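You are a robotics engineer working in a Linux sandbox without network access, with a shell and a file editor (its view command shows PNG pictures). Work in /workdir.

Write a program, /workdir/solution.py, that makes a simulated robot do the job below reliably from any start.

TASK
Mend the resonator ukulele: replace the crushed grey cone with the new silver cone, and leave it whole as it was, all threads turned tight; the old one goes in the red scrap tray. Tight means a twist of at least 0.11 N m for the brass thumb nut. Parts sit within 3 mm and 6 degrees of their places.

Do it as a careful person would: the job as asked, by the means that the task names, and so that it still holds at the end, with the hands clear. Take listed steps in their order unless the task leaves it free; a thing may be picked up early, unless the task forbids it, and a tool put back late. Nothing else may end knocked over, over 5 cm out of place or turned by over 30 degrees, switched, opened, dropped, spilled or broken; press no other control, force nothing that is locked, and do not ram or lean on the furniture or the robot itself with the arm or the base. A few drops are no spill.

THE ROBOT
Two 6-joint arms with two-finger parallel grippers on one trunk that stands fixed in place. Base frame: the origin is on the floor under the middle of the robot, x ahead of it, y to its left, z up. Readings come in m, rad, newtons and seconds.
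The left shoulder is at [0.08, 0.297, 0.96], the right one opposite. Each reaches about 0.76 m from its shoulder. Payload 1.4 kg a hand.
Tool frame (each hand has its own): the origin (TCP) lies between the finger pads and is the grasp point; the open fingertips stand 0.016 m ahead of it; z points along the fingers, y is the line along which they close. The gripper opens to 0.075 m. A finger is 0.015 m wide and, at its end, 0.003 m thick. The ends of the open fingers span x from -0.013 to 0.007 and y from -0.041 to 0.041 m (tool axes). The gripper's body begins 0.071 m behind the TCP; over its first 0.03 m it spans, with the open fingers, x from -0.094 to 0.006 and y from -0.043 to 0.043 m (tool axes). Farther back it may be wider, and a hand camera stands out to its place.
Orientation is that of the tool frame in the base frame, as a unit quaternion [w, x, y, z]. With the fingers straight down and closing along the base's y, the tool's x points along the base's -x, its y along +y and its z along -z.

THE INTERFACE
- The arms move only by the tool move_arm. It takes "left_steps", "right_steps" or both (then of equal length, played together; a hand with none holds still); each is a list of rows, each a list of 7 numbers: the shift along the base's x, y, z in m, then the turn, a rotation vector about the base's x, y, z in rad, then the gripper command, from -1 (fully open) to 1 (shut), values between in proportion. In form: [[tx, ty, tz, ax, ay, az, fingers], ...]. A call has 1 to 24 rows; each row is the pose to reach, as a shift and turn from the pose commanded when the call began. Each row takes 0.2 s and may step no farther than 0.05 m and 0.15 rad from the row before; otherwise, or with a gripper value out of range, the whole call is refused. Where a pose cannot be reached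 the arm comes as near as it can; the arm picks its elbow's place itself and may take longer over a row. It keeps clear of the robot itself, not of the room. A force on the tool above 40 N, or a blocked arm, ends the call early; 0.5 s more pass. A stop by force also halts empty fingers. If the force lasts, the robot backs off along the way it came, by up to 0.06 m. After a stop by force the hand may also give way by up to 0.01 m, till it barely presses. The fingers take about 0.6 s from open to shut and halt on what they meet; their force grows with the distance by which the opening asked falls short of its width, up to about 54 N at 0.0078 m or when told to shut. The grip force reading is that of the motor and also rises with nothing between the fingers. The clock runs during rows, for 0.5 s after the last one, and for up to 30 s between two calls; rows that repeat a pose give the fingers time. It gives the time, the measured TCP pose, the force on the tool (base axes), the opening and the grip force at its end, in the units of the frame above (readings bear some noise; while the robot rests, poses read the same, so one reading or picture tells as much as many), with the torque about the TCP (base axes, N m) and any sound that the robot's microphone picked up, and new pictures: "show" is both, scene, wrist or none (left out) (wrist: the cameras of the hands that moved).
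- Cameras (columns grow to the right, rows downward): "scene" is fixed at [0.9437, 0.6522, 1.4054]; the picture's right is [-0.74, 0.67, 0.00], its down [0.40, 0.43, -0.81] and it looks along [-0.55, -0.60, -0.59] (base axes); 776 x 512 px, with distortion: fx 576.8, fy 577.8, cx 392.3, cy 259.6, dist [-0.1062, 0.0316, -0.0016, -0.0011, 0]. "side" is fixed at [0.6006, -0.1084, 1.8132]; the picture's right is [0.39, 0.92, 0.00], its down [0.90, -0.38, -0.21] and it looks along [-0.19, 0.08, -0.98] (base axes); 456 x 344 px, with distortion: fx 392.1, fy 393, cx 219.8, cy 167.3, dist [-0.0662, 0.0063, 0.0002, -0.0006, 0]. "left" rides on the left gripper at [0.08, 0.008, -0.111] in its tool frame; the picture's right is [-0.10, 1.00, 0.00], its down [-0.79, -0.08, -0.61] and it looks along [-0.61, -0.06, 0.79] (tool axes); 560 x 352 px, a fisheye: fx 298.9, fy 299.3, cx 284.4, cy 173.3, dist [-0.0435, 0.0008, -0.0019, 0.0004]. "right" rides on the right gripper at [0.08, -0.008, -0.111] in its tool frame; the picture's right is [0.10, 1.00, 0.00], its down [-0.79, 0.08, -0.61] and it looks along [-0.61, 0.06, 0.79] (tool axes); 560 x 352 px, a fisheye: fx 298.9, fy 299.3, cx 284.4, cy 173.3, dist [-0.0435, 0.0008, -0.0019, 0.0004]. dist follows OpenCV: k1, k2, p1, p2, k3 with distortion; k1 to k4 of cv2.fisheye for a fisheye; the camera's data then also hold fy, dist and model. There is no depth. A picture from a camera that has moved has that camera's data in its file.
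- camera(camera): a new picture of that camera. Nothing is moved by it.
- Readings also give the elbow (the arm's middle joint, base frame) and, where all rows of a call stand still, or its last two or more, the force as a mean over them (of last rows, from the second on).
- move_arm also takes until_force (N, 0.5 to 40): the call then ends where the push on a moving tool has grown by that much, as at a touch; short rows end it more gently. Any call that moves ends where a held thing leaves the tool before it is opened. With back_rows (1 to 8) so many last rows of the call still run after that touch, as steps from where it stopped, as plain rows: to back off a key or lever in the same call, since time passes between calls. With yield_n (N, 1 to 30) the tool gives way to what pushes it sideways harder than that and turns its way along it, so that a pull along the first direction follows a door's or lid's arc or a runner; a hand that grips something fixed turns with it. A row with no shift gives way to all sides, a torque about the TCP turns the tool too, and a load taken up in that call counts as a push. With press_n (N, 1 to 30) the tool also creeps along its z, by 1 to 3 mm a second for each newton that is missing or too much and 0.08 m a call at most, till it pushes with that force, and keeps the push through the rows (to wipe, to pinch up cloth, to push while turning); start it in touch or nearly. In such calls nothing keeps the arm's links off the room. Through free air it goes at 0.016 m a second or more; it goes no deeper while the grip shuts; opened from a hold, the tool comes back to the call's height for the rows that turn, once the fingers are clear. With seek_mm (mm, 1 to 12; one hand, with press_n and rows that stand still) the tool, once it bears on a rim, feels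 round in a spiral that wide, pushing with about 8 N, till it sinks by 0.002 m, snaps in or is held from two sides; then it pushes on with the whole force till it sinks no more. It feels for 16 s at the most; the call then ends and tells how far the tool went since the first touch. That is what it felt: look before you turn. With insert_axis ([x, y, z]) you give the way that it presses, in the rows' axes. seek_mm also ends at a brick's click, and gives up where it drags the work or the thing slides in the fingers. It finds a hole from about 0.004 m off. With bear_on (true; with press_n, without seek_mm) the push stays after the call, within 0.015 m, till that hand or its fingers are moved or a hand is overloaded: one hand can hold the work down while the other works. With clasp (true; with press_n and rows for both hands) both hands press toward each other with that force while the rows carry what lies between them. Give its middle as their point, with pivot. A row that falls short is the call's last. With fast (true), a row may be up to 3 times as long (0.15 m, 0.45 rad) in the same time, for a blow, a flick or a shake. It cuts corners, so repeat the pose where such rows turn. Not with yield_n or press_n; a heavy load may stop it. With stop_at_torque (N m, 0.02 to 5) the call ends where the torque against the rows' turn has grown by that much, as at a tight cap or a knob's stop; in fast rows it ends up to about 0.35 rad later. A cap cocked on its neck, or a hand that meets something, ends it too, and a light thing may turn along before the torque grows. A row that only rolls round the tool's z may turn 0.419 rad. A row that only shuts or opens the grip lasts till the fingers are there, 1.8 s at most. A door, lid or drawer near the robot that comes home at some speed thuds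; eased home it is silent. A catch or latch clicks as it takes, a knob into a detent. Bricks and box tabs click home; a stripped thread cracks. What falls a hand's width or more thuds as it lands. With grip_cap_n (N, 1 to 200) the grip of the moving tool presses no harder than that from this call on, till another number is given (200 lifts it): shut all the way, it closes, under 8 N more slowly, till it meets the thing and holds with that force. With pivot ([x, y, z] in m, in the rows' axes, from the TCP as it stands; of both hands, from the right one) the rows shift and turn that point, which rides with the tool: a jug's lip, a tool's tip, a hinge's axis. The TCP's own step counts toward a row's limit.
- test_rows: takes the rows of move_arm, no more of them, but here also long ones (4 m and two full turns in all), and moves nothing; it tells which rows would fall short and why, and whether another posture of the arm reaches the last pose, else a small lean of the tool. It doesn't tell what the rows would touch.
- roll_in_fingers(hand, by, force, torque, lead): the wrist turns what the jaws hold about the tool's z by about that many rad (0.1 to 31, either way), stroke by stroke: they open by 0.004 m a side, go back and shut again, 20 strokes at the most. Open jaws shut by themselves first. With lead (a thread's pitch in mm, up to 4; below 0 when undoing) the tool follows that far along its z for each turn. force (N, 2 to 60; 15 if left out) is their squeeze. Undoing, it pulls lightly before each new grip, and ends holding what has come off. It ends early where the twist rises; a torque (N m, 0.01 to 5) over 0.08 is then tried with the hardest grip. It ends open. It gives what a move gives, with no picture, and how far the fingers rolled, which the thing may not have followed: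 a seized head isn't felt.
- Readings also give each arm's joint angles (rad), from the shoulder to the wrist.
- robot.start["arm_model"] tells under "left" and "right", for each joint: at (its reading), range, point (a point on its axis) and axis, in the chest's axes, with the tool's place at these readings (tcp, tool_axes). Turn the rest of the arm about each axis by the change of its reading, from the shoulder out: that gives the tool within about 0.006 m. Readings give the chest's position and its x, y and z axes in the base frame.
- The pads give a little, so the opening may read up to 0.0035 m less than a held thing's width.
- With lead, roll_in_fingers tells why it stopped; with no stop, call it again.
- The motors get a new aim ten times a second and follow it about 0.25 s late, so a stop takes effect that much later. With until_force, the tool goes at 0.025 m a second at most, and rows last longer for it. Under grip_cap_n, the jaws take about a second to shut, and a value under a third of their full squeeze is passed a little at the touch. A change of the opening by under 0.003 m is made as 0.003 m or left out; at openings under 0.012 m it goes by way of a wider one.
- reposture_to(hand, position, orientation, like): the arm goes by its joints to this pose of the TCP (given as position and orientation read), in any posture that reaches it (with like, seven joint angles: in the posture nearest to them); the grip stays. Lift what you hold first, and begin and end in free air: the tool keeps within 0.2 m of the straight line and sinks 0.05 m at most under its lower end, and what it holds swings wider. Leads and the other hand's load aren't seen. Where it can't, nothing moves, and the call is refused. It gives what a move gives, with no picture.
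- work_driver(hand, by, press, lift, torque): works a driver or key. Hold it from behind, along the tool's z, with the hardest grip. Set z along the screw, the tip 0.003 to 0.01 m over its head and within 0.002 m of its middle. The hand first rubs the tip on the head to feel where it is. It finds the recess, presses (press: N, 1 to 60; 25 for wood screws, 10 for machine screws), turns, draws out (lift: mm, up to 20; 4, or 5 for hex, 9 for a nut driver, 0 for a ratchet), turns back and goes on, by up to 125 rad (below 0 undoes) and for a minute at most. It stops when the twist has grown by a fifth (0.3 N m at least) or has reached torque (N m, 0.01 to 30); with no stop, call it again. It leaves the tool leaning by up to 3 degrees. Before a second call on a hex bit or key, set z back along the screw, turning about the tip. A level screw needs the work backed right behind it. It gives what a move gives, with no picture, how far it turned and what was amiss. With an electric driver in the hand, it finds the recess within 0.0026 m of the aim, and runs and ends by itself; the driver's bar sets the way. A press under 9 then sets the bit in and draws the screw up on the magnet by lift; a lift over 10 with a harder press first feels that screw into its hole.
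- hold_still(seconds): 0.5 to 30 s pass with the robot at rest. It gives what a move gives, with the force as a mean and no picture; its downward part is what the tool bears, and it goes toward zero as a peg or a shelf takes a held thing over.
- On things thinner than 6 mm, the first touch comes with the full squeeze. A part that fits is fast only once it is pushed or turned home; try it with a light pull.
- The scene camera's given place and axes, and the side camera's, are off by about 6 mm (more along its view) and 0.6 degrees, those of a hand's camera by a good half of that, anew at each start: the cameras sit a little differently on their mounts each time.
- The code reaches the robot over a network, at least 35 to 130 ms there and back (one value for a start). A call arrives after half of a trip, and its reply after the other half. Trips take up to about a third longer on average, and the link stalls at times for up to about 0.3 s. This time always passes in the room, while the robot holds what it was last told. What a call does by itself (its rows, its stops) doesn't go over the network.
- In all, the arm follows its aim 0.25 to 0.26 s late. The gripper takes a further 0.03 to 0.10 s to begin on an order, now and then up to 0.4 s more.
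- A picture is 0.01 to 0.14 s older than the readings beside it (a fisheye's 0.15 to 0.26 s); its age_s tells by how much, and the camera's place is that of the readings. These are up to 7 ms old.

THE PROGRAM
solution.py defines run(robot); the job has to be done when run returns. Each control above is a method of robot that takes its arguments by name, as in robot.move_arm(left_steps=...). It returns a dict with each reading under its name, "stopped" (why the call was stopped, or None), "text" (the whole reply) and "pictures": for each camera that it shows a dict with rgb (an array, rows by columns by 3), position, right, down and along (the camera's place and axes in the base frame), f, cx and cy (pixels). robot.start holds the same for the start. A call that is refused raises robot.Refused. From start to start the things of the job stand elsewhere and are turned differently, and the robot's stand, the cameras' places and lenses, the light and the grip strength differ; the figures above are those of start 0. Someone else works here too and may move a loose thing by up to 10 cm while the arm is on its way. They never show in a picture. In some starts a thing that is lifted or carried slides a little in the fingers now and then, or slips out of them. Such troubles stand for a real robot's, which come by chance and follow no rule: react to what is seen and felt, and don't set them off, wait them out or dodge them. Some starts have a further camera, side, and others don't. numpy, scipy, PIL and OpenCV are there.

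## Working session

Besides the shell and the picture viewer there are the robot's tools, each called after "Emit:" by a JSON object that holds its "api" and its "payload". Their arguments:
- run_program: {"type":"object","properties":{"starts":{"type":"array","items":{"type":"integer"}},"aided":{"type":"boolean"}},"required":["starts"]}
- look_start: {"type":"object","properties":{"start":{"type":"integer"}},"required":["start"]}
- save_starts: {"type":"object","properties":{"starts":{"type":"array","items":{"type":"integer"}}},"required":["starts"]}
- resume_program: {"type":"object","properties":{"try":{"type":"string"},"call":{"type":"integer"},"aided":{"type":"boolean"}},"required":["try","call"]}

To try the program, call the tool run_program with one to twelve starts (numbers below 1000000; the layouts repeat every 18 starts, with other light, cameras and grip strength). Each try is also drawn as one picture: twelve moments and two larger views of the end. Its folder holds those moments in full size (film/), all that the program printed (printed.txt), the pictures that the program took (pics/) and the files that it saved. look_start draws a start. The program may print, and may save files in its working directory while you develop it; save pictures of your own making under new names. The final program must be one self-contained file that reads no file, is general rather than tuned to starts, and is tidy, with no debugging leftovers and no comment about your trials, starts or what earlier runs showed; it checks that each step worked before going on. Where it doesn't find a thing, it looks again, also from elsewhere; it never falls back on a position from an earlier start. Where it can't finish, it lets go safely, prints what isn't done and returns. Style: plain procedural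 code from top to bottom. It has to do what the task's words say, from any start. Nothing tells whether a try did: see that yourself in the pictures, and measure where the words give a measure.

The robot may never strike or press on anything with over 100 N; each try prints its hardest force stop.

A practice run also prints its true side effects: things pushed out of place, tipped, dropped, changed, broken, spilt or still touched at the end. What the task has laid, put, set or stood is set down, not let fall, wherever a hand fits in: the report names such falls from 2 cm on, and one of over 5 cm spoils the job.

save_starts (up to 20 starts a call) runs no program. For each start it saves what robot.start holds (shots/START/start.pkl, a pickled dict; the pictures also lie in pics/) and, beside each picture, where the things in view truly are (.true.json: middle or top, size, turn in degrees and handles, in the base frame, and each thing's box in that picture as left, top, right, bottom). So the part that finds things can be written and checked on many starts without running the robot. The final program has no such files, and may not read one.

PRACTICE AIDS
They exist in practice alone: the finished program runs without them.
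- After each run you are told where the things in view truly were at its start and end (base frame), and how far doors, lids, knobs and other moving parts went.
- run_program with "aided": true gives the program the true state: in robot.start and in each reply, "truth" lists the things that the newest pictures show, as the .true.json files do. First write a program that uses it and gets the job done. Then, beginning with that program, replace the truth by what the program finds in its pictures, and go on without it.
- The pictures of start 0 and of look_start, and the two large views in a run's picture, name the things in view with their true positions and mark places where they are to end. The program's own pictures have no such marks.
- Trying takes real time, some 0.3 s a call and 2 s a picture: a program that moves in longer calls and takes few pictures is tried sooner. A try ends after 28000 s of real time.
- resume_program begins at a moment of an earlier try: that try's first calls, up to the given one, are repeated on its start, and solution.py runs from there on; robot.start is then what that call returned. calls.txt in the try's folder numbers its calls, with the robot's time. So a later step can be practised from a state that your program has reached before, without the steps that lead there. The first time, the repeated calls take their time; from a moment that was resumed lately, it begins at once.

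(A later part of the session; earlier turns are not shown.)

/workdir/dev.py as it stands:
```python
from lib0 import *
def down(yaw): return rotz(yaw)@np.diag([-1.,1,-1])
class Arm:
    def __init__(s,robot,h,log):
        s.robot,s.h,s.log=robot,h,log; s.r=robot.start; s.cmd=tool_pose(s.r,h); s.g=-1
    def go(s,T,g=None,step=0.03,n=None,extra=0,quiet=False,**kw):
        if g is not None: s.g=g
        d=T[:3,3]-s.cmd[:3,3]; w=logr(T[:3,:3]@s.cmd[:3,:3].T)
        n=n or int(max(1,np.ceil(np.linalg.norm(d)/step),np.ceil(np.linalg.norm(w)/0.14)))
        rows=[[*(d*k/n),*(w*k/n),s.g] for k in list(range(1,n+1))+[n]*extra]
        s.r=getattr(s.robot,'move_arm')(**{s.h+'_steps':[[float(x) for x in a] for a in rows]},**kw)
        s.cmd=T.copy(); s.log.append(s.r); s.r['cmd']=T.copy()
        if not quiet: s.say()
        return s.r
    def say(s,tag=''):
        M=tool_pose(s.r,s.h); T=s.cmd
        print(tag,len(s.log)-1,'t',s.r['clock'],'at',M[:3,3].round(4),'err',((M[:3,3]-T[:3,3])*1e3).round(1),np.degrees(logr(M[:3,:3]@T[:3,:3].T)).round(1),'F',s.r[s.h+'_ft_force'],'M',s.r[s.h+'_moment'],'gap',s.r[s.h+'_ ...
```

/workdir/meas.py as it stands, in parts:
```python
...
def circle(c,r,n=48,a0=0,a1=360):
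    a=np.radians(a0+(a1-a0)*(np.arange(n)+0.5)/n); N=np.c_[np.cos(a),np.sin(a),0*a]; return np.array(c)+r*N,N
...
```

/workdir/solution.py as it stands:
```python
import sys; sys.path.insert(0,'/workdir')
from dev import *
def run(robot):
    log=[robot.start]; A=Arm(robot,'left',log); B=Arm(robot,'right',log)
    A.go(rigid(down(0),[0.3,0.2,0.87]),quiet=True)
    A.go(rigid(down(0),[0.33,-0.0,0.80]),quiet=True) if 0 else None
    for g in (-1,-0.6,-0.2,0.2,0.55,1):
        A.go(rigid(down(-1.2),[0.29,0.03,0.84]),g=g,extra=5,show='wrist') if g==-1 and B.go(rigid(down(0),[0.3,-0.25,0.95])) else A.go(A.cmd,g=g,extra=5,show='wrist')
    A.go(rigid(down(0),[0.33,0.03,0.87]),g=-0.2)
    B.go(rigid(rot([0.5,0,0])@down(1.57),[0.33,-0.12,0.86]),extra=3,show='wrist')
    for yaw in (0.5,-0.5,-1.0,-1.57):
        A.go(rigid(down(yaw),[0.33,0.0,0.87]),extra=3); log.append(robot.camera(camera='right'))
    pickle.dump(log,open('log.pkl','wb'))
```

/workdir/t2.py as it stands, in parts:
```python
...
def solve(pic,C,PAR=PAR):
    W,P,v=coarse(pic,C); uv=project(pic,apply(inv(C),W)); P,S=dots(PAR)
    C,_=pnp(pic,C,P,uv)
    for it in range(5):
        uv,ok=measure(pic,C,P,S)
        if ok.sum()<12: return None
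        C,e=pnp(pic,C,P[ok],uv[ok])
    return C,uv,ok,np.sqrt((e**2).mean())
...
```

View /workdir/v/a.png

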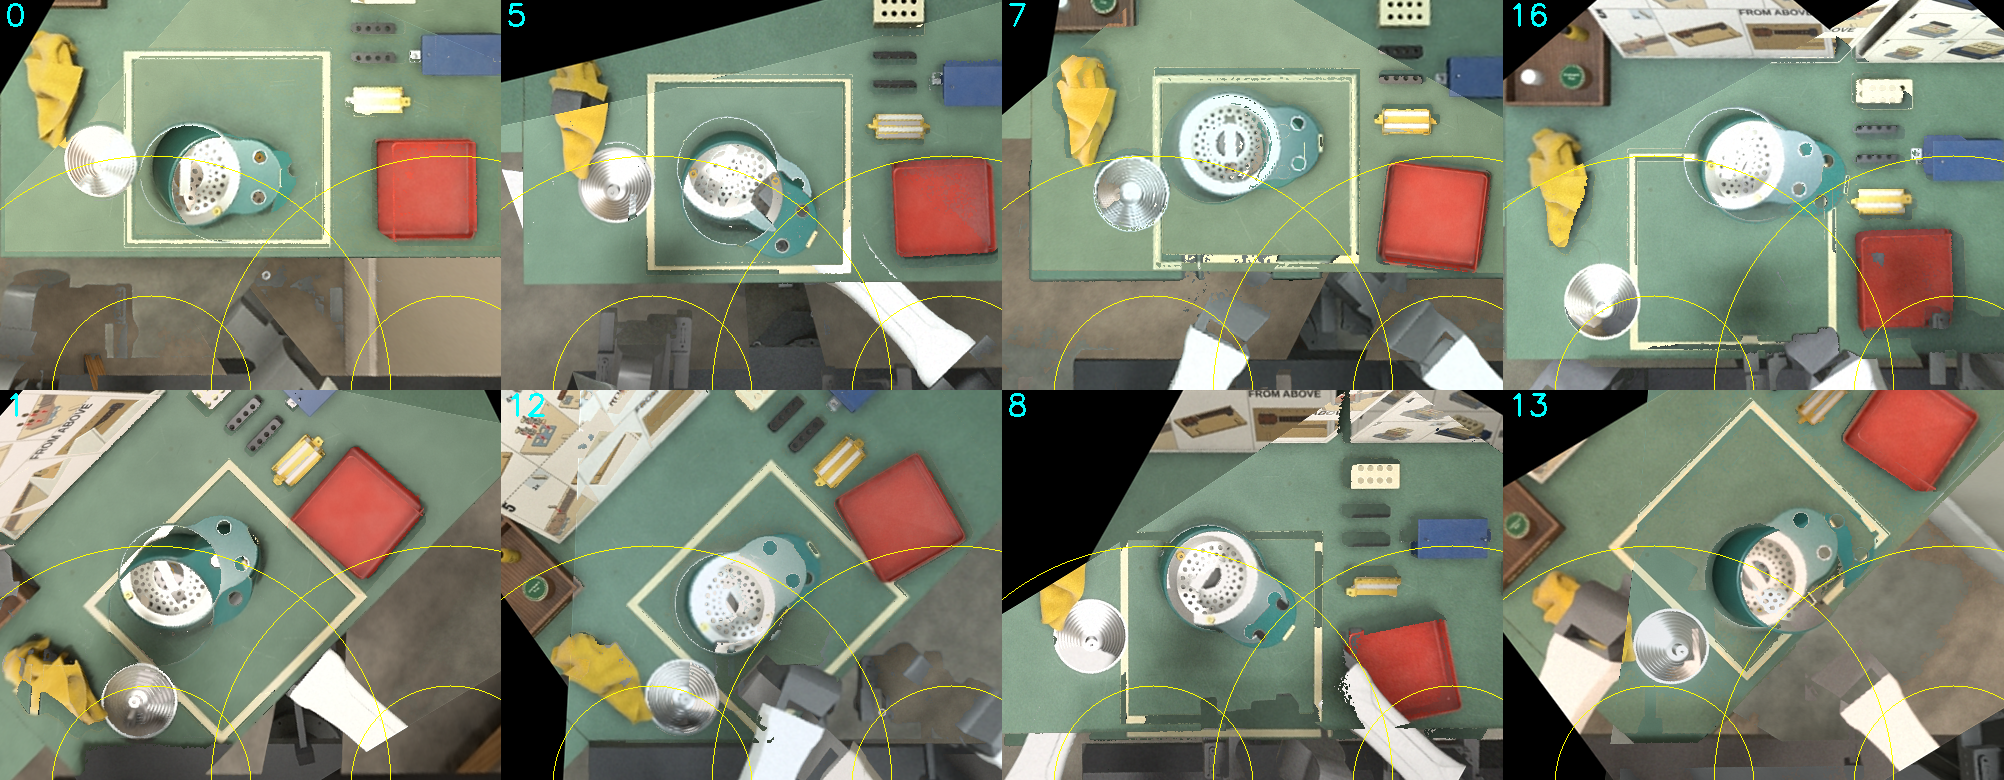

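```bash
cd /workdir
mkdir -p src; cat > src/a_geom.py <<'E'
from types import SimpleNamespace

import cv2
import numpy as np
from numpy.linalg import inv, norm
from scipy.ndimage import map_coordinates
from scipy.optimize import least_squares
from scipy.spatial.transform import Rotation

MM = 0.001
DEG = np.pi / 180
UP = np.array([0.0, 0.0, 1.0])


class Trouble(Exception):
    """A step could not be done."""


# ---------------------------------------------------------------- poses and cameras

def rigid(turn=np.eye(3), place=(0, 0, 0)):
    pose = np.eye(4)
    pose[:3, :3], pose[:3, 3] = turn, place
    return pose


def rot(vector):
    return cv2.Rodrigues(np.array(vector, float))[0]


def rotvec(turn):
    return Rotation.from_matrix(turn).as_rotvec()


def twist(x):
    return rigid(rot(x[3:6]), x[:3])


def untwist(pose):
    return np.r_[pose[:3, 3], rotvec(pose[:3, :3])]


def level(x, y, z, yaw=0.0):
    return rigid(rot(UP * yaw), (x, y, z))


def raised(pose, height):
    return level(0, 0, height) @ pose


def apply(pose, points):
    return np.asarray(points, float) @ pose[:3, :3].T + pose[:3, 3]


def yaw_of(pose):
    return np.arctan2(pose[1, 0], pose[0, 0])


def slant_of(pose):
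    return np.arccos(np.clip(pose[2, 2], -1, 1))


def wrap(angle):
    return (angle + np.pi) % (2 * np.pi) - np.pi


def squared_up(axes):
    u, _, v = np.linalg.svd(axes)
    return u @ v


def camera_pose(picture):
    return rigid(squared_up(np.c_[picture['right'], picture['down'], picture['along']]), picture['position'])


def project(view, points):
    """Pixels of points given in the world."""
    lens, k = view.lens, view.lens['dist']
    x, y, z = np.moveaxis((points - view.pose[:3, 3]) @ view.pose[:3, :3], -1, 0)
    if lens['model'] == 'fisheye':
        r = np.hypot(x, y) + 1e-12
        t = np.minimum(np.arctan2(r, z), 1.6)
        s = t * np.polyval([k[3], k[2], k[1], k[0], 1], t * t) / r
        u, v = x * s, y * s
    else:
        x, y = x / np.maximum(z, MM), y / np.maximum(z, MM)
        r2 = np.minimum(x * x + y * y, 1.5)
        s = np.polyval([k[4], k[1], k[0], 1], r2)
        u = x * s + 2 * k[2] * x * y + k[3] * (r2 + 2 * x * x)
        v = y * s + 2 * k[3] * x * y + k[2] * (r2 + 2 * y * y)
    return np.stack([lens['f'] * u + lens['cx'], lens['fy'] * v + lens['cy']], -1)
E
cat > src/c_vision.py <<'E'


# ---------------------------------------------------------------- finding outlines in pictures

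def make_view(picture, pose):
    """A picture split into colour contrasts, with the camera's pose and the pixels that may be used."""
    rgb = cv2.GaussianBlur(picture['rgb'].astype(np.float32), (0, 0), 0.6)
    r, g, b = np.moveaxis(rgb, -1, 0)
    layers = np.stack([(r + g + b) / 3, g - r, (r + g) / 2 - b, b - r])
    scale = cv2.GaussianBlur(layers[LIGHT], (0, 0), 2) + 30
    return SimpleNamespace(lens=picture, pose=pose, rgb=rgb, layers=layers, scale=scale,
                           clear=np.ones(r.shape, np.float32))


def hide(view, points, margin=3):
    """Leave out the part of the picture that a convex thing covers."""
    hull = cv2.convexHull(np.clip(project(view, points), -2000, 2000).round().astype(np.int32))
    cv2.fillConvexPoly(view.clear, hull, 0)
    cv2.polylines(view.clear, [hull], True, 0, 2 * margin)


def sample(image, pixels):
    return map_coordinates(image, [pixels[..., 1], pixels[..., 0]], order=1)


def top_down(view, images, middle, half, cell):
    """Images laid flat on the level plane through middle; rows run along y, columns along x."""
    steps = np.arange(-half, half + 1) * cell
    x, y = np.meshgrid(middle[0] + steps, middle[1] + steps)
    pixels = project(view, np.stack([x, y, np.full_like(x, middle[2])], -1)).astype(np.float32)
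    return [cv2.remap(image, pixels[..., 0], pixels[..., 1], cv2.INTER_LINEAR) for image in images]


def search(view, shape, guess, reach, turns=(0.0,), cell=MM, count=1):
    """Slide an outline over the plane of its guessed pose: the best (score, pose) pairs."""
    eye = view.pose[:3, 3]
    plane = apply(guess, shape[:, :3])[:, 2].mean()
    size = int(1.3 * norm(shape[:, :2], axis=1).max() / cell) + 12
    span = int(reach / cell) + 1
    middle = np.r_[guess[:2, 3], plane]
    clear, scale, *layers = top_down(view, [view.clear, view.scale, *view.layers], middle, size + span, cell)
    clear = cv2.erode(clear, np.ones((5, 5)))
    slopes = {}
    for layer in np.unique(shape[:, 6]).astype(int):
        flat = cv2.GaussianBlur(layers[layer], (0, 0), 1.0)
        slope = (cv2.Sobel(flat, -1, 1, 0) + 1j * cv2.Sobel(flat, -1, 0, 1)) / np.maximum(scale, 1)
        slopes[layer] = clear * slope / (abs(slope) + 0.15)
    best, best_turn = np.full((2 * span + 1,) * 2, -1.0), np.zeros((2 * span + 1,) * 2)
    for turn in turns:
        pose = guess @ level(0, 0, 0, turn)
        points, along = apply(pose, shape[:, :3]), shape[:, 3:6] @ pose[:3, :3].T
        points = eye + (points - eye) * ((plane - eye[2]) / (points[:, 2] - eye[2]))[:, None]
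        column, row = np.clip(((points - middle)[:, :2] / cell).round().astype(int) + size, 0, 2 * size).T
        outward = along[:, 1] - 1j * along[:, 0]
        score = 0
        for layer, slope in slopes.items():
            for signed in (True, False):
                chosen = (shape[:, 6] == layer) & ((shape[:, 7] != 0) == signed)
                if chosen.any():
                    stencil = np.zeros((2 * size + 1,) * 2, complex)
                    np.add.at(stencil, (row[chosen], column[chosen]),
                              (outward * shape[:, 7] if signed else outward ** 2)[chosen])
                    field = slope if signed else slope ** 2 / (abs(slope) + 1e-9)
                    for part in (np.real, np.imag):
                        score = score + cv2.matchTemplate(np.float32(part(field)), np.float32(part(stencil)),
                                                          cv2.TM_CCORR) / len(shape)
        best_turn[score > best] = turn
        best = np.maximum(best, score)
    found = []
    for _ in range(count):
        row, column = np.unravel_index(best.argmax(), best.shape)
        shift = level((column - span) * cell, (row - span) * cell, 0)
        found.append((best[row, column], shift @ guess @ level(0, 0, 0, best_turn[row, column])))
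        cv2.circle(best, (int(column), int(row)), 5, -1, -1)
    return found


def find_edges(view, shape, pose, width):
    """Across each point of an outline, the strongest fitting edge within width pixels."""
    points = apply(pose, shape[:, :3])
    pixels = project(view, points)
    along = project(view, points + 0.1 * MM * shape[:, 3:6] @ pose[:3, :3].T) - pixels
    across = np.c_[-along[:, 1], along[:, 0]] / (norm(along, axis=1)[:, None] + 1e-12)
    steps = np.arange(-width - 1, width + 1.01, 0.25)
    track = pixels[:, None] + across[:, None] * steps[:, None]
    profile = np.zeros(track.shape[:2])
    for layer in np.unique(shape[:, 6]).astype(int):
        profile[shape[:, 6] == layer] = sample(view.layers[layer], track[shape[:, 6] == layer])
    rise = profile[:, 8:] - profile[:, :-8]
    rise = np.where(shape[:, 7:] == 0, abs(rise), rise * shape[:, 7:])
    peak, each = rise.argmax(1), np.arange(len(shape))
    inner = np.clip(peak, 1, rise.shape[1] - 2)
    a, b, c = rise[each, inner - 1], rise[each, inner], rise[each, inner + 1]
    offset = steps[4:-4][inner] + 0.25 * np.clip(0.5 * (a - c) / (a - 2 * b + c - 1e-9), -1, 1)
    visible = (sample(view.clear, track[:, [0, len(steps) // 2, -1]]) > 0.99).all(1)
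    strong = visible & (peak == inner) & (b > 0.045 * sample(view.scale, pixels))
    return pixels + across * offset[:, None], across, visible, strong


def fit(views, shape, start, spread, guess=None, widths=(4, 3, 2, 2)):
    """Fit an outline's pose to the edges in the views, near guess as far as spread says.

    Gives the pose, the share of the visible outline that lies on an edge, and how many points do.
    """
    guess = start if guess is None else guess
    x = untwist(inv(guess) @ start) / spread

    def misses(x):
        points = apply(guess @ twist(x * spread), shape[:, :3])
        return np.concatenate([((project(view, points) - edge) * across).sum(1)[strong]
                               for view, (edge, across, _, strong) in zip(views, edges)])

    for width in widths:
        edges = [find_edges(view, shape, guess @ twist(x * spread), width) for view in views]
        for _ in range(4):
            miss = misses(x)
            slope = np.stack([(misses(x + 1e-3 * step) - miss) / 1e-3 for step in np.eye(6)], 1)
            weight = 2 / (1 + (miss / (0.25 * width)) ** 2)
            x = x - np.linalg.solve(slope.T * weight @ slope + np.eye(6), slope.T @ (weight * miss) + x)
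    hits = int((abs(misses(x)) < 0.9).sum())
    return guess @ twist(x * spread), hits / max(1, sum(edge[2].sum() for edge in edges)), hits


def freedom(slide, rise, slant, turn):
    """Spread of a fit: millimetres along and above the thing's plane, degrees of slant and turn."""
    return np.array([slide * MM, slide * MM, rise * MM, slant * DEG, slant * DEG, turn * DEG])
E
cat > src/b_parts.py <<'E'


# ---------------------------------------------------------------- the parts' shapes
# An outline is rows of: point, direction along it, colour layer, and the sign of that layer's rise outward.

LIGHT, GREEN, YELLOW, TEAL = range(4)
TABLE = 0.740
DECK = TABLE + 58 * MM


def ring(x, y, z, radius, count, layer, sign, arc=(0, 360)):
    a = np.interp(np.arange(count) + 0.5, [0, count], arc) * DEG
    cos, sin, one = np.cos(a), np.sin(a), np.ones(count)
    return np.c_[(x + radius * cos) * MM, (y + radius * sin) * MM, z * MM * one, -sin, cos, 0 * one,
                 layer * one, sign * one]


def stroke(start, end, count, layer, sign):
    start, step = np.array(start, float), np.subtract(end, start)
    points = start + step * ((np.arange(count) + 0.5) / count)[:, None]
    return np.c_[points * MM, np.tile([*(step / norm(step)), layer, sign], (count, 1))]


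def plate_dots():
    dots = []
    for radius, height, phase, size in ((64, 4.3, 0, 3.6), (52, 7.0, 7.5, 2.8), (41, 9.5, 0, 2.1)):
        for angle in (np.arange(24) * 15 + phase) * DEG:
            x, y = radius * np.cos(angle), radius * np.sin(angle)
            if abs(x) > 12 or radius > 60:
                dots.append(ring(x, y, 0, size, 6, LIGHT, 1))
                dots[-1][:, 2] = height * MM - 0.225 * (norm(dots[-1][:, :2], axis=1) - radius * MM)
    return np.vstack(dots)


def finger_outline(gap):
    """The fingers' edges as the hand's camera sees them, in the tool's frame."""
    edges = []
    for side in (1, -1):
        for start, end, count in (((-9.6, 0, 12), (-33.0, 1.0, -15), 14), ((6, 6.4, -4), (6, 3.3, 13), 8),
                                  ((6, 17.7, -35), (6, 7.7, -11), 12), ((2, 0, 16), (-4, 0, 16), 3),
                                  ((6, 1.7, 16), (6, 0.7, 16), 1)):
            ends = [(x, side * (gap / MM / 2 + y), z) for x, y, z in (start, end)]
            edges.append(stroke(*ends, count, LIGHT, side))
    return np.vstack(edges)


def finger_blocks(gap):
    """Convex blocks that hold the fingers and the front of the gripper, in the tool's frame."""
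    tip = [(6, 0, 16), (6, 3, 16), (-6, 0, 16), (-6, 3, 16), (6, 0, -8), (6, 7, -8), (-27, 0, -8), (-27, 7, -8)]
    root = tip[4:] + [(6, 0, -55), (6, 26, -55), (-68, 0, -55), (-68, 26, -55)]
    blocks = [(np.array(block) * MM + [0, gap / 2, 0]) * [1, side, 1] for block in (tip, root) for side in (1, -1)]
    return blocks + [np.array([(x, y, z) for x in (6, -94) for y in (-60, 0, 60) for z in (-56, -100)]) * MM]


# The body's frame is on its deck, in the middle of the well, x toward the neck; the seated plate shares it.
STUDS = np.array([[np.cos(a * DEG), np.sin(a * DEG), 0] for a in (180, 50, -50)]) * 85 * MM
DOTS = plate_dots()
PLATE = np.vstack([DOTS, ring(0, 0, 1.7, 94.3, 72, GREEN, 1), ring(0, 0, 11.4, 27.7, 24, LIGHT, 1)])
SOUND_HOLES = np.vstack([ring(129.7, y, 0.2, 10.8, 24, LIGHT, 1) for y in (38, -38)])
NUTS_ON = np.vstack([ring(x / MM, y / MM, 10.3, 7.8, 16, YELLOW, -1) for x, y, _ in STUDS])
WHOLE = np.vstack([PLATE, SOUND_HOLES, NUTS_ON])
E
cat > src/d_arm.py <<'E'


# ---------------------------------------------------------------- the arms: read pose and true pose

JOINTS = [0, 1, 3, 4, 5, 6]


def make_arm(robot, side):
    start, model = robot.start, robot.start['arm_model'][side]
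    chest = rigid(squared_up(np.array(start['chest axes']).T), start['chest position'])
    axes = np.array(model['axis'])[JOINTS] @ chest[:3, :3].T
    arm = SimpleNamespace(robot=robot, side=side, axes=axes / norm(axes, axis=1)[:, None],
                          pivots=apply(chest, np.array(model['point'])[JOINTS]),
                          zero=np.array(model['at'])[JOINTS], limits=np.array(model['range'])[JOINTS],
                          tool=chest @ rigid(squared_up(np.array(model['tool_axes']).T), model['tcp']),
                          errors=np.zeros(len(ERROR_SPREAD)), opening=0.075, load=None)
    take_reading(arm, start)
    arm.aim = arm.read
    arm.mount = arm.given_mount = inv(arm.read) @ camera_pose(start['pictures'][side])
    return arm


def take_reading(arm, reply):
    w, x, y, z = reply[arm.side + '_orientation']
    arm.reply = reply
    arm.read = rigid(Rotation.from_quat([x, y, z, w]).as_matrix(), reply[arm.side + '_position'])
    arm.angles = np.array(reply[arm.side + '_joint angles'])[JOINTS]
    arm.gap = reply[arm.side + '_finger_gap']


def chain(arm, angles):
    """The tool's pose, and the joints' axes and pivots, at these joint angles."""
    pose, axes, pivots = np.eye(4), np.zeros((6, 3)), np.zeros((6, 3))
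    for j in range(6):
        axes[j], pivots[j] = pose[:3, :3] @ arm.axes[j], apply(pose, arm.pivots[j])
        turn = rot(arm.axes[j] * (angles[j] - arm.zero[j]))
        pose = pose @ rigid(turn, arm.pivots[j] - turn @ arm.pivots[j])
    return pose @ arm.tool, axes, pivots


def joint_angles(arm, pose, seed=None):
    """Joint angles that give a read pose, elbow up; None beyond the arm's reach."""
    if seed is None:
        wrist = apply(pose, [-0.044, 0, -0.2]) - arm.pivots[0]
        bearing = np.arctan2(wrist[1], wrist[0])
        roll = wrap(np.arctan2(-pose[0, 1], pose[1, 1]) - bearing)
        seed = [bearing * arm.axes[0, 2], 0.7, 1.3, 1.0, np.pi / 2, roll * np.sign(arm.axes[5, 2])]
    angles = np.array(seed, float)
    for _ in range(25):
        tool, axes, pivots = chain(arm, angles)
        miss = np.r_[pose[:3, 3] - tool[:3, 3], 0.2 * cv2.Rodrigues(pose[:3, :3] @ tool[:3, :3].T)[0].ravel()]
        if norm(miss) < 0.02 * MM:
            return angles
        slope = np.r_[np.cross(axes, tool[:3, 3] - pivots).T, 0.2 * axes.T]
        step = np.linalg.solve(slope.T @ slope + 1e-6 * np.eye(6), slope.T @ miss)
        angles += step * min(1, 0.4 / abs(step).max())
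        angles[2] = max(angles[2], 0.3)
    return None


# Errors of an arm: six joint offsets, the sag of three joints under the arm's weight, and a height.
ERROR_SPREAD = np.array([0.01, 0.03, 0.03, 0.03, 0.03, 0.04, 0.03, 0.03, 0.05, 0.004])


def correction(arm, angles, errors):
    """What takes the read pose to the true one at these joint angles."""
    tool, axes, pivots = chain(arm, angles)
    lever = (axes * np.cross(apply(tool, [-0.044, 0, -0.15]) - pivots, -UP)).sum(1)
    offsets = errors[:6] + np.r_[0, errors[6:9], 0, 0] * lever
    return level(0, 0, errors[9]) @ chain(arm, angles + offsets)[0] @ inv(tool)


def true_pose(arm):
    return correction(arm, arm.angles, arm.errors) @ arm.read


def to_read(arm, pose, seed=None):
    """The read pose and the joint angles at which the tool truly has this pose; None, None if there are none."""
    read = pose if seed is None else inv(correction(arm, seed, arm.errors)) @ pose
    for _ in range(2):
        seed = joint_angles(arm, read, seed)
        if seed is None:
            return None, None
        read = inv(correction(arm, seed, arm.errors)) @ pose
    return read, seed


def hand_pose(point, heading, tilt, pinch=(0, 0, 0)):
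    """The tool's pose with its point pinch at point, the fingers leaning toward heading by tilt."""
    turn = rot(UP * heading) @ rot([0, -tilt, 0]) @ np.diag([-1.0, 1.0, -1.0])
    return rigid(turn, point - turn @ np.array(pinch, float))


def calibrate_mount(arm, picture):
    """Find the hand camera's place from the fingers in its picture."""
    view, outline = make_view(picture, arm.given_mount), finger_outline(arm.gap)
    sight = arm.given_mount[:3, 2]
    fits = [fit([view], outline, rigid(place=sight * depth * MM), freedom(10, 10, 0.3, 0.3), np.eye(4),
                (16, 10, 6, 4, 2, 2)) for depth in (-8, 0, 8)]
    pose, share, _ = max(fits, key=lambda found: found[1])
    return inv(pose) @ arm.given_mount, share


def hand_view(arm):
    """The newest picture of the hand's camera, with the fingers left out."""
    tool = true_pose(arm)
    view = make_view(arm.reply['pictures'][arm.side], tool @ arm.mount)
    for block in finger_blocks(arm.gap):
        hide(view, apply(tool, block))
    return view


def calibrate_arm(arm, sightings):
    """Fit the arm's errors to (joint angles, read pose, the level body's pose in the tool's frame) triples."""
    def misses(x):
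        body, rows = level(x[0], x[1], DECK, x[2]), [x[3:]]
        for angles, read, seen in sightings:
            off = untwist(inv(body) @ correction(arm, angles, x[3:] * ERROR_SPREAD) @ read @ seen)
            rows.append(off / freedom(0.6, 0.4, 0.15, 0.15))
        return np.concatenate(rows)

    first = sightings[0][1] @ sightings[0][2]
    result = least_squares(misses, np.r_[first[:2, 3], yaw_of(first), arm.errors / ERROR_SPREAD],
                           loss='soft_l1', f_scale=2, x_scale='jac')
    arm.errors = result.x[3:] * ERROR_SPREAD
    return level(*result.x[:2], DECK, result.x[2]), np.sqrt(np.mean(result.fun ** 2))
E
cat > core.py <<'E'
import glob as _g
for _f in sorted(_g.glob('/workdir/src/[a-y]_*.py')): exec(compile(open(_f).read(),_f,'exec'))
import pickle, json, time
np.set_printoptions(precision=4,suppress=True,linewidth=170)
def save(name,rgb): cv2.imwrite(name,np.ascontiguousarray(np.uint8(np.clip(rgb,0,255))[...,::-1]))
def fake(start): return SimpleNamespace(start=start)
def show(view,shape=None,pose=None,sc=2,im=None,col=(255,0,255),rad=0.8):
    if im is None: im=cv2.resize(view.lens['rgb'],None,fx=sc,fy=sc,interpolation=cv2.INTER_CUBIC)
    if shape is not None:
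        for u in project(view,apply(pose,shape[:,:3])): cv2.circle(im,tuple(int(v) for v in np.round(((u+0.5)*sc-0.5)*16)),int(rad*16),col,-1,cv2.LINE_AA,4)
    return im
def grid(ims,cols):
    H=max(m.shape[0] for m in ims); W=max(m.shape[1] for m in ims); o=np.zeros(((len(ims)+cols-1)//cols*H,cols*W,3),np.uint8)
    for k,m in enumerate(ims): o[k//cols*H:k//cols*H+m.shape[0],k%cols*W:k%cols*W+m.shape[1]]=m
    return o
def mmdeg(T): x=untwist(T); return np.r_[x[:3]*1e3,np.degrees(x[3:])].round(2)
def truth_of(i):
    T={}
    for f in sorted(_g.glob(f'/workdir/shots/{i}/pics/*.true.json')):
        for t in json.load(open(f))['things']: T[t['name']]=t
    return T
E
cat > t9.py <<'E'
from core import *
for run,B in (('004_start3',level(0.45,0.145,DECK,-81*DEG)),('004_start10',level(0.356,0.138,DECK,-74*DEG))):
    L=pickle.load(open(f'runs/{run}/log.pkl','rb')); arm=make_arm(fake(L[0]),'left')
    t=time.time(); arm.mount,sh=calibrate_mount(arm,L[0]['pictures']['left']); print(mmdeg(arm.mount@inv(arm.given_mount)),(arm.mount-arm.given_mount)[:3,3],sh,time.time()-t)
    S=[]
    for r in L[1:]:
        if 'left' not in r['pictures']: continue
        take_reading(arm,r); v=hand_view(arm); t=time.time()
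        (sc,g),=search(v,WHOLE,B,0.025,np.arange(-6,7,3)*DEG); t1=time.time()
        P,sh,n=fit([v],WHOLE,g,freedom(10,10,3,5))
        S.append((arm.angles,arm.read,inv(true_pose(arm))@P))
        if len(S)%6==0: print(round(sc,2),round(sh,2),n,mmdeg(inv(B)@P),round(t1-t,2),round(time.time()-t1,2), ((calibrate_mount(arm,r['pictures']['left'])[0]-arm.given_mount)[:3,3]*1e3).round(1))
    t=time.time(); Bf,e=calibrate_arm(arm,S); print(mmdeg(inv(B)@Bf),e,arm.errors,time.time()-t)
    print(np.array([mmdeg(inv(Bf)@correction(arm,q,arm.errors)@M@s) for q,M,s in S]).std(0))
    arm.errors*=0; Bf,e=calibrate_arm(arm,S[0:1]+S[2:7:2]+S[-8:-5]); print(mmdeg(inv(B)@Bf),e,arm.errors)
    print(np.array([mmdeg(inv(Bf)@correction(arm,q,arm.errors)@M@s) for q,M,s in S]).std(0))
    print(joint_angles(arm,arm.read),arm.angles); a2=make_arm(fake(L[0]),'right'); print(joint_angles(a2,a2.read),a2.angles)
E
python3 t9.py
```

```text
[ 5.69  4.54 -6.36 -0.27 -0.06  0.21] [ 0.0058  0.0043 -0.0063] 0.9605263157894737 0.054170846939086914
0.58 0.96 461 [ 3.32  0.88  1.07  0.99 -1.35  1.25] 0.17 0.02 [ 5.8  4.2 -6.3]
0.51 0.89 388 [ 4.8  -0.19  1.07  1.06 -1.02  0.8 ] 0.18 0.02 [ 5.9  4.2 -6.3]
0.54 0.95 420 [ 3.63  0.53  0.94  0.98 -1.16  1.15] 0.18 0.02 [ 5.8  4.3 -6.2]
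0.65 0.96 451 [ 4.   -0.71  0.11  0.99 -0.91  0.89] 0.16 0.02 [ 5.7  4.3 -6.2]
0.37 0.92 335 [ 3.96  0.61  2.3   0.95 -1.06  0.95] 0.17 0.02 [ 5.9  4.3 -6.2]
[-3.01 -7.22  0.    0.    0.   -0.11] 1.236883345463218 [ 0.     -0.0103  0.0176  0.0139  0.0083 -0.0201  0.0081  0.0059  0.1074  0.0006] 1.784909725189209
[0.9888 0.7172 0.3372 0.1731 0.2262 0.1467]
[-2.27 -5.05  0.    0.    0.   -0.19] 1.0252736641518725 [ 0.     -0.0027  0.0023  0.0219  0.0093 -0.0216  0.0091  0.0002  0.0063 -0.0003]
[1.011  0.8433 0.32   0.1803 0.2246 0.1469]
[0.3386 0.5946 1.4177 1.1468 1.6081 1.0302] [0.339 0.595 1.417 1.148 1.607 1.03 ]
[0.787  0.3341 1.4487 1.356  1.5764 0.7815] [0.787 0.335 1.447 1.358 1.574 0.782]
[-6.98  1.77  2.89 -0.09 -0.13 -0.01] [-0.0067  0.0016  0.0031] 0.9868421052631579 0.03992772102355957
0.58 0.95 437 [ 5.05 -1.32  1.78  0.21 -1.89  1.94] 0.17 0.02 [-6.7  1.6  2.9]
0.48 0.88 377 [ 5.78 -2.43  1.47  0.53 -1.67  1.68] 0.16 0.02 [-6.7  1.6  2.9]
0.45 0.88 345 [ 4.98 -1.94  1.7   0.43 -1.79  1.84] 0.16 0.02 [-6.8  1.7  2.8]
0.58 0.91 409 [ 4.96 -2.43  0.98  0.36 -1.51  1.72] 0.17 0.02 [-6.8  1.5  2.9]
0.24 0.95 159 [ 3.51 -0.67  4.03  0.35 -1.88  1.55] 0.17 0.02 [-6.6  1.7  2.9]
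[-4.19 -4.92  0.    0.    0.    0.14] 1.0994412788986068 [-0.      0.0015  0.0153  0.0117  0.0185 -0.0284  0.007  -0.0183  0.0834  0.0019] 1.5457041263580322
[0.6744 0.7798 0.3733 0.1694 0.1538 0.1704]
[-5.21 -5.18  0.    0.    0.    0.03] 0.828288303474885 [ 0.     -0.0052  0.0142  0.0121  0.0194 -0.0307  0.0106  0.0045  0.0075  0.001 ]
[0.6749 0.7825 0.4327 0.176  0.1583 0.1704]
[0.4516 0.0326 2.2226 0.8563 1.5919 1.5521] [0.452 0.033 2.222 0.855 1.592 1.552]
[0.809  0.3791 1.3857 1.3736 1.5653 0.8033] [0.81  0.379 1.386 1.374 1.566 0.805]
```

```bash
cd /workdir; cat > src/e_move.py <<'E'


# ---------------------------------------------------------------- moving

def play(arm, reads, openings=None, **options):
    """Run rows that go through these read poses, at these finger openings."""
    openings = [arm.opening] * len(reads) if openings is None else openings
    rows = [[*(read[:3, 3] - arm.aim[:3, 3]).tolist(), *rotvec(read[:3, :3] @ arm.aim[:3, :3].T).tolist(),
             float(1 - opening / 0.0375)] for read, opening in zip(reads, openings)]
    take_reading(arm, arm.robot.move_arm(**{arm.side + '_steps': rows}, **options))
    arm.opening, arm.aim = openings[-1], reads[-1]
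    off = untwist(inv(arm.aim) @ arm.read)
    arrived = not arm.reply['stopped'] and norm(off[:3]) < 12 * MM and norm(off[3:]) < 3 * DEG
    if not arrived or 'press_n' in options:
        arm.aim = arm.read
    return arrived


def between(start, end, step=0.03, turn=0.13):
    """Poses on the straight way from start to end, without start."""
    shift, spin = end[:3, 3] - start[:3, 3], rotvec(end[:3, :3] @ start[:3, :3].T)
    count = int(max(norm(shift) / step, norm(spin) / turn)) + 1
    return [rigid(rot(spin * k / count) @ start[:3, :3], start[:3, 3] + shift * k / count)
            for k in range(1, count + 1)]


def move(arm, pose, step=0.03, look=False, **options):
    """Go straight to a true pose."""
    read, _ = to_read(arm, pose, arm.angles)
    if read is None:
        raise Trouble('a pose is out of reach')
    reads = between(arm.aim, read, step)
    while len(reads) > 21:
        if not play(arm, reads[:21], **options):
            return False
        reads = reads[21:]
    if look:
        return play(arm, reads + [read] * 2, show='wrist', **options)
    return play(arm, reads, **options)


def set_fingers(arm, opening, force=200, look=False):
    play(arm, [arm.aim] * 4, [opening] * 4, grip_cap_n=force, **({'show': 'wrist'} if look else {}))
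E
cat >> core.py <<'E'
class Rec:
    """robot wrapper that logs everything"""
    def __init__(s,robot): s._r=robot; s.start=robot.start; s.Refused=robot.Refused; s.log=[('start',{},robot.start)]
    def __getattr__(s,n):
        f=getattr(s._r,n)
        def g(**kw):
            r=f(**kw); s.log.append((n,kw,r)); return r
        return g
    def dump(s): pickle.dump(s.log,open('log.pkl','wb'))
def say(arm,tag=''):
    r=arm.reply; h=arm.side
    print(tag,'#%d'%(len(arm.robot.log)-1),'t',r['clock'],'true',(true_pose(arm)[:3,3]*1e3).round(1),'off',((arm.read-arm.aim)[:3,3]*1e3).round(1),'F',r[h+'_ft_force'],'M',r[h+'_moment'],'gap',r[h+'_finger_gap'],r[h+'_finger_force'],r['stopped'] or '',extra(r))
def extra(r):
    return [l for l in r['text'].split('\n') if not l.startswith(('left_','right_','clock','chest','left joints','right joints'))]
def tr(r,name): return [t for t in r.get('truth',[]) if name in t['name']]
def keep(**kw): pickle.dump(kw,open('state.pkl','wb'))
def calib_session(arm,B):
    arm.mount,sh=calibrate_mount(arm,arm.robot.start['pictures'][arm.side]); S=[]
    c=B[:3,3]; az=np.arctan2(*(c-arm.pivots[0])[1::-1])
    for hd,tilt,z in ((0,10,0.12),(-1,10,0.09),(0,10,0.07),(1,10,0.09),(0.5,25,0.08),(-0.5,25,0.08)):
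        move(arm,hand_pose(c+UP*z,az+hd,tilt*DEG,(-0.02,0,0)),look=True)
        v=hand_view(arm); (sc,g),=search(v,WHOLE,B,0.03,np.arange(-6,7,3)*DEG); P,sh,n=fit([v],WHOLE,g,freedom(10,10,3,5))
        S.append((arm.angles,arm.read,inv(true_pose(arm))@P)); B,e=calibrate_arm(arm,S); print('cal',round(sc,2),round(sh,2),n,round(e,2))
    print(arm.errors); return B
E
cat > solution.py <<'E'
import sys; sys.path.insert(0,'/workdir')
from core import *
def run(robot):
    robot=Rec(robot)
    try: go(robot)
    finally: robot.dump()
def go(robot):
    t=tr(robot.start,'cover')[0]; B=level(*t['centre'][:2],DECK,t['yaw']*DEG)
    R=make_arm(robot,'right'); move(R,hand_pose(np.array([0.3,-0.42,0.95]),-0.5,0.3))
    arm=make_arm(robot,'left'); B=calib_session(arm,B)
    keep(B=B,errors=arm.errors,mount=arm.mount)
    set_fingers(arm,0.026)
    p=apply(B,STUDS[0]); az=np.arctan2(*(p-arm.pivots[0])[1::-1])
    for z in (0.04,0.016,0.016,0.0045,0.0045):
        T=hand_pose(apply(B,STUDS[0]+UP*z),az,0,(0,0,0.016))
        move(arm,T,look=True); v=hand_view(arm); B,sh,n=fit([v],WHOLE,B,freedom(5,5,1,2))
        print(sh,n,'tip in body',apply(inv(B)@true_pose(arm),[0,0,0.016])*1e3); say(arm)
    set_fingers(arm,0,20,look=True); say(arm,'grip')
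    for k in range(8):
        r=robot.roll_in_fingers(hand='left',by=-6.28,force=20,lead=-1.0); take_reading(arm,r); say(arm,'roll')
        r=robot.camera(camera='left'); print([(t['centre'],t['yaw'],t['foot_top_z']) for t in tr(r,'nut')])
        if arm.gap<0.019: break
    arm.aim=arm.read; arm.opening=0 if arm.gap<0.019 else 0.026
    move(arm,raised(true_pose(arm),0.015),look=True); say(arm)
E
```

```text
(no output)
```

Emit:
{"api": "run_program", "payload": {"starts": [10], "aided": true}}

```text
start 10: the program ran to its end; ended at 180 s after 23 calls; force stops 0; side effects: none; picture: runs/006_start10/film.png
truly, at the start (base frame, m): teal resonator ukulele body middle [0.366, 0.102, 0.774], turned -74.0 degrees; new silver cone middle [0.325, 0.389, 0.758], turned -98.0 degrees; round wooden bridge middle [0.356, 0.138, 0.813], turned -74.0 degrees; silver cover plate middle [0.356, 0.138, 0.813], turned -74.0 degrees; brass thumb nut middle [0.332, 0.22, 0.805], turned -74.0 degrees; brass thumb nut middle [0.434, 0.104, 0.805], turned -74.0 degrees; brass thumb nut middle [0.309, 0.067, 0.805], turned -74.0 degrees; crushed grey cone middle [0.356, 0.138, 0.792], turned -74.0 degrees; scrap top [0.345, -0.202, 0.744], turned -89.0 degrees; red scrap tray middle [0.345, -0.202, 0.754], turned -89.0 degrees; polishing cloth middle [0.544, 0.43, 0.76], its own corners [[0.553, 0.39, 0.741], [0.618, 0.45, 0.741], [0.565, 0.371, 0.765], [0.422, 0.464, 0.741]], 22% lying open; brass baseplate middle [0.5, -0.202, 0.747], turned -90.0 degrees; wound coil middle [0.585, -0.192, 0.746], turned -90.0 degrees
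truly, at the end (base frame, m): teal resonator ukulele body middle [0.367, 0.102, 0.774], turned -74.0 degrees; new silver cone middle [0.325, 0.389, 0.758], turned -98.0 degrees; round wooden bridge middle [0.356, 0.138, 0.813], turned -74.0 degrees; silver cover plate middle [0.356, 0.138, 0.813], turned -74.0 degrees; brass thumb nut middle [0.332, 0.22, 0.808], turned -127.0 degrees; brass thumb nut middle [0.434, 0.104, 0.805], turned -74.0 degrees; brass thumb nut middle [0.309, 0.067, 0.805], turned -74.0 degrees; crushed grey cone middle [0.356, 0.138, 0.792], turned -74.0 degrees; scrap top [0.345, -0.202, 0.744], turned -89.0 degrees; steel pole piece middle [0.484, -0.491, 0.759], turned -90.0 degrees; steel pole piece middle [0.484, -0.525, 0.759], turned -90.0 degrees; steel pole piece middle [0.484, -0.559, 0.759], turned -90.0 degrees; steel pole piece middle [0.52, -0.491, 0.759], turned -90.0 degrees; red scrap tray middle [0.345, -0.202, 0.754], turned -89.0 degrees; polishing cloth middle [0.544, 0.43, 0.76], its own corners [[0.553, 0.39, 0.741], [0.618, 0.45, 0.741], [0.565, 0.371, 0.765], [0.422, 0.464, 0.741]], 22% lying open; steel pole piece middle [0.52, -0.525, 0.759], turned -90.0 degrees
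0.55
[-0.     -0.0014  0.0137  0.0182  0.0189 -0.0319 -0.0089  0.007   0.0167  0.0005]
0.9272237196765498 344 tip in body [-82.1643   0.7699  40.6574]
 #9 t 23.7 true [325.2 221.7 853.7] off [-0.5 -1.4 -0.2] F [-1.3, -0.4, -0.1] M [0.02, -0.01, -0.03] gap 0.0257 0.1  []
0.9049079754601227 295 tip in body [-84.2202  -1.113   17.0027]
 #10 t 24.9 true [322.7 223.6 830.1] off [-1.  -0.8  1.1] F [-0.3, 0.4, 0.9] M [-0.02, 0.02, 0.0] gap 0.0257 0.0  []
0.9049079754601227 295 tip in body [-84.5425  -1.0936  16.7639]
 #11 t 26.1 true [322.7 223.8 830. ] off [-0.9 -0.7  0.9] F [0.1, -0.1, 1.7] M [0.02, -0.01, -0.02] gap 0.0257 0.1  []
0.8523489932885906 254 tip in body [-84.7938  -1.1653   5.7505]
 #12 t 27.3 true [322.5 223.4 819. ] off [-1.1 -1.1  1.3] F [-0.4, 0.3, -0.1] M [0.01, 0.02, 0.0] gap 0.0257 0.2  []
0.8758389261744967 261 tip in body [-84.8739  -1.2332   5.7094]
 #13 t 28.5 true [322.4 223.4 818.9] off [-1.2 -0.4  1.2] F [0.9, -0.8, -0.6] M [0.0, 0.01, -0.03] gap 0.0257 0.0  []
grip #14 t 30.7 true [323.5 223.7 818.1] off [-0.1 -0.2  0.4] F [-0.1, 0.0, -0.6] M [-0.03, 0.0, 0.02] gap 0.0147 17.7  []
roll #15 t 63.9 true [324.6 223.1 820.6] off [ 0.9 -0.8  2.8] F [-0.5, 1.0, -0.3] M [0.01, -0.01, 0.04] gap 0.0242 0.1  ['fingers rolled: -6.283', 'strokes: 4']
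[([0.332, 0.22, 0.806], -86.0, [0.801, 0.81]), ([0.434, 0.104, 0.805], -74.0, [0.8, 0.809]), ([0.309, 0.067, 0.805], -74.0, [0.8, 0.809])]
roll #17 t 97.8 true [325.3 223.6 822.9] off [ 1.5 -0.3  5.2] F [-0.3, -0.6, 0.3] M [-0.01, -0.02, 0.01] gap 0.0231 0.0  ['fingers rolled: -6.283', 'strokes: 4']
[([0.332, 0.22, 0.807], -87.0, [0.802, 0.811]), ([0.434, 0.104, 0.805], -74.0, [0.8, 0.809]), ([0.309, 0.067, 0.805], -74.0, [0.8, 0.809])]
roll #19 t 132.1 true [324.9 223.7 825.7] off [ 1.  -0.2  8. ] F [-0.4, 0.5, 0.0] M [-0.02, -0.01, 0.04] gap 0.0231 0.1  ['fingers rolled: -6.283', 'strokes: 4']
[([0.332, 0.22, 0.807], -88.0, [0.803, 0.812]), ([0.434, 0.104, 0.805], -74.0, [0.8, 0.809]), ([0.309, 0.067, 0.805], -74.0, [0.8, 0.809])]
roll #21 t 178.6 true [322.8 224.4 829.1] off [-0.6  0.6 11.6] F [-0.2, 0.3, 0.0] M [0.0, -0.01, 0.01] gap 0.0 7.0 the grip shut on nothing ['fingers rolled: -6.283', 'strokes: 6', 'stopped: the grip shut on nothing']
[([0.332, 0.22, 0.808], -127.0, [0.804, 0.813]), ([0.434, 0.104, 0.805], -74.0, [0.8, 0.809]), ([0.309, 0.067, 0.805], -74.0, [0.8, 0.809])]
 #23 t 179.9 true [322.5 224.1 843.1] off [-0.3 -0.2 -1. ] F [0.2, 1.3, -0.2] M [0.03, 0.01, -0.03] gap 0.0 6.9  []
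```

```bash
cd /workdir; cat runs/006_start10/printed.txt | head -c 3000
```

```text
cal 0.56 0.93 489 0.27
cal 0.7 0.95 464 0.38
cal 0.68 0.91 446 0.37
cal 0.74 0.97 488 0.44
cal 0.73 0.95 483 0.45
cal 0.58 0.87 403 0.55
[-0.     -0.0014  0.0137  0.0182  0.0189 -0.0319 -0.0089  0.007   0.0167  0.0005]
0.9272237196765498 344 tip in body [-82.1643   0.7699  40.6574]
 #9 t 23.7 true [325.2 221.7 853.7] off [-0.5 -1.4 -0.2] F [-1.3, -0.4, -0.1] M [0.02, -0.01, -0.03] gap 0.0257 0.1  []
0.9049079754601227 295 tip in body [-84.2202  -1.113   17.0027]
 #10 t 24.9 true [322.7 223.6 830.1] off [-1.  -0.8  1.1] F [-0.3, 0.4, 0.9] M [-0.02, 0.02, 0.0] gap 0.0257 0.0  []
0.9049079754601227 295 tip in body [-84.5425  -1.0936  16.7639]
 #11 t 26.1 true [322.7 223.8 830. ] off [-0.9 -0.7  0.9] F [0.1, -0.1, 1.7] M [0.02, -0.01, -0.02] gap 0.0257 0.1  []
0.8523489932885906 254 tip in body [-84.7938  -1.1653   5.7505]
 #12 t 27.3 true [322.5 223.4 819. ] off [-1.1 -1.1  1.3] F [-0.4, 0.3, -0.1] M [0.01, 0.02, 0.0] gap 0.0257 0.2  []
0.8758389261744967 261 tip in body [-84.8739  -1.2332   5.7094]
 #13 t 28.5 true [322.4 223.4 818.9] off [-1.2 -0.4  1.2] F [0.9, -0.8, -0.6] M [0.0, 0.01, -0.03] gap 0.0257 0.0  []
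grip #14 t 30.7 true [323.5 223.7 818.1] off [-0.1 -0.2  0.4] F [-0.1, 0.0, -0.6] M [-0.03, 0.0, 0.02] gap 0.0147 17.7  []
roll #15 t 63.9 true [324.6 223.1 820.6] off [ 0.9 -0.8  2.8] F [-0.5, 1.0, -0.3] M [0.01, -0.01, 0.04] gap 0.0242 0.1  ['fingers rolled: -6.283', 'strokes: 4']
[([0.332, 0.22, 0.806], -86.0, [0.801, 0.81]), ([0.434, 0.104, 0.805], -74.0, [0.8, 0.809]), ([0.309, 0.067, 0.805], -74.0, [0.8, 0.809])]
roll #17 t 97.8 true [325.3 223.6 822.9] off [ 1.5 -0.3  5.2] F [-0.3, -0.6, 0.3] M [-0.01, -0.02, 0.01] gap 0.0231 0.0  ['fingers rolled: -6.283', 'strokes: 4']
[([0.332, 0.22, 0.807], -87.0, [0.802, 0.811]), ([0.434, 0.104, 0.805], -74.0, [0.8, 0.809]), ([0.309, 0.067, 0.805], -74.0, [0.8, 0.809])]
roll #19 t 132.1 true [324.9 223.7 825.7] off [ 1.  -0.2  8. ] F [-0.4, 0.5, 0.0] M [-0.02, -0.01, 0.04] gap 0.0231 0.1  ['fingers rolled: -6.283', 'strokes: 4']
[([0.332, 0.22, 0.807], -88.0, [0.803, 0.812]), ([0.434, 0.104, 0.805], -74.0, [0.8, 0.809]), ([0.309, 0.067, 0.805], -74.0, [0.8, 0.809])]
roll #21 t 178.6 true [322.8 224.4 829.1] off [-0.6  0.6 11.6] F [-0.2, 0.3, 0.0] M [0.0, -0.01, 0.01] gap 0.0 7.0 the grip shut on nothing ['fingers rolled: -6.283', 'strokes: 6', 'stopped: the grip shut on nothing']
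[([0.332, 0.22, 0.808], -127.0, [0.804, 0.813]), ([0.434, 0.104, 0.805], -74.0, [0.8, 0.809]), ([0.309, 0.067, 0.805], -74.0, [0.8, 0.809])]
 #23 t 179.9 true [322.5 224.1 843.1] off [-0.3 -0.2 -1. ] F [0.2, 1.3, -0.2] M [0.03, 0.01, -0.03] gap 0.0 6.9  []
```

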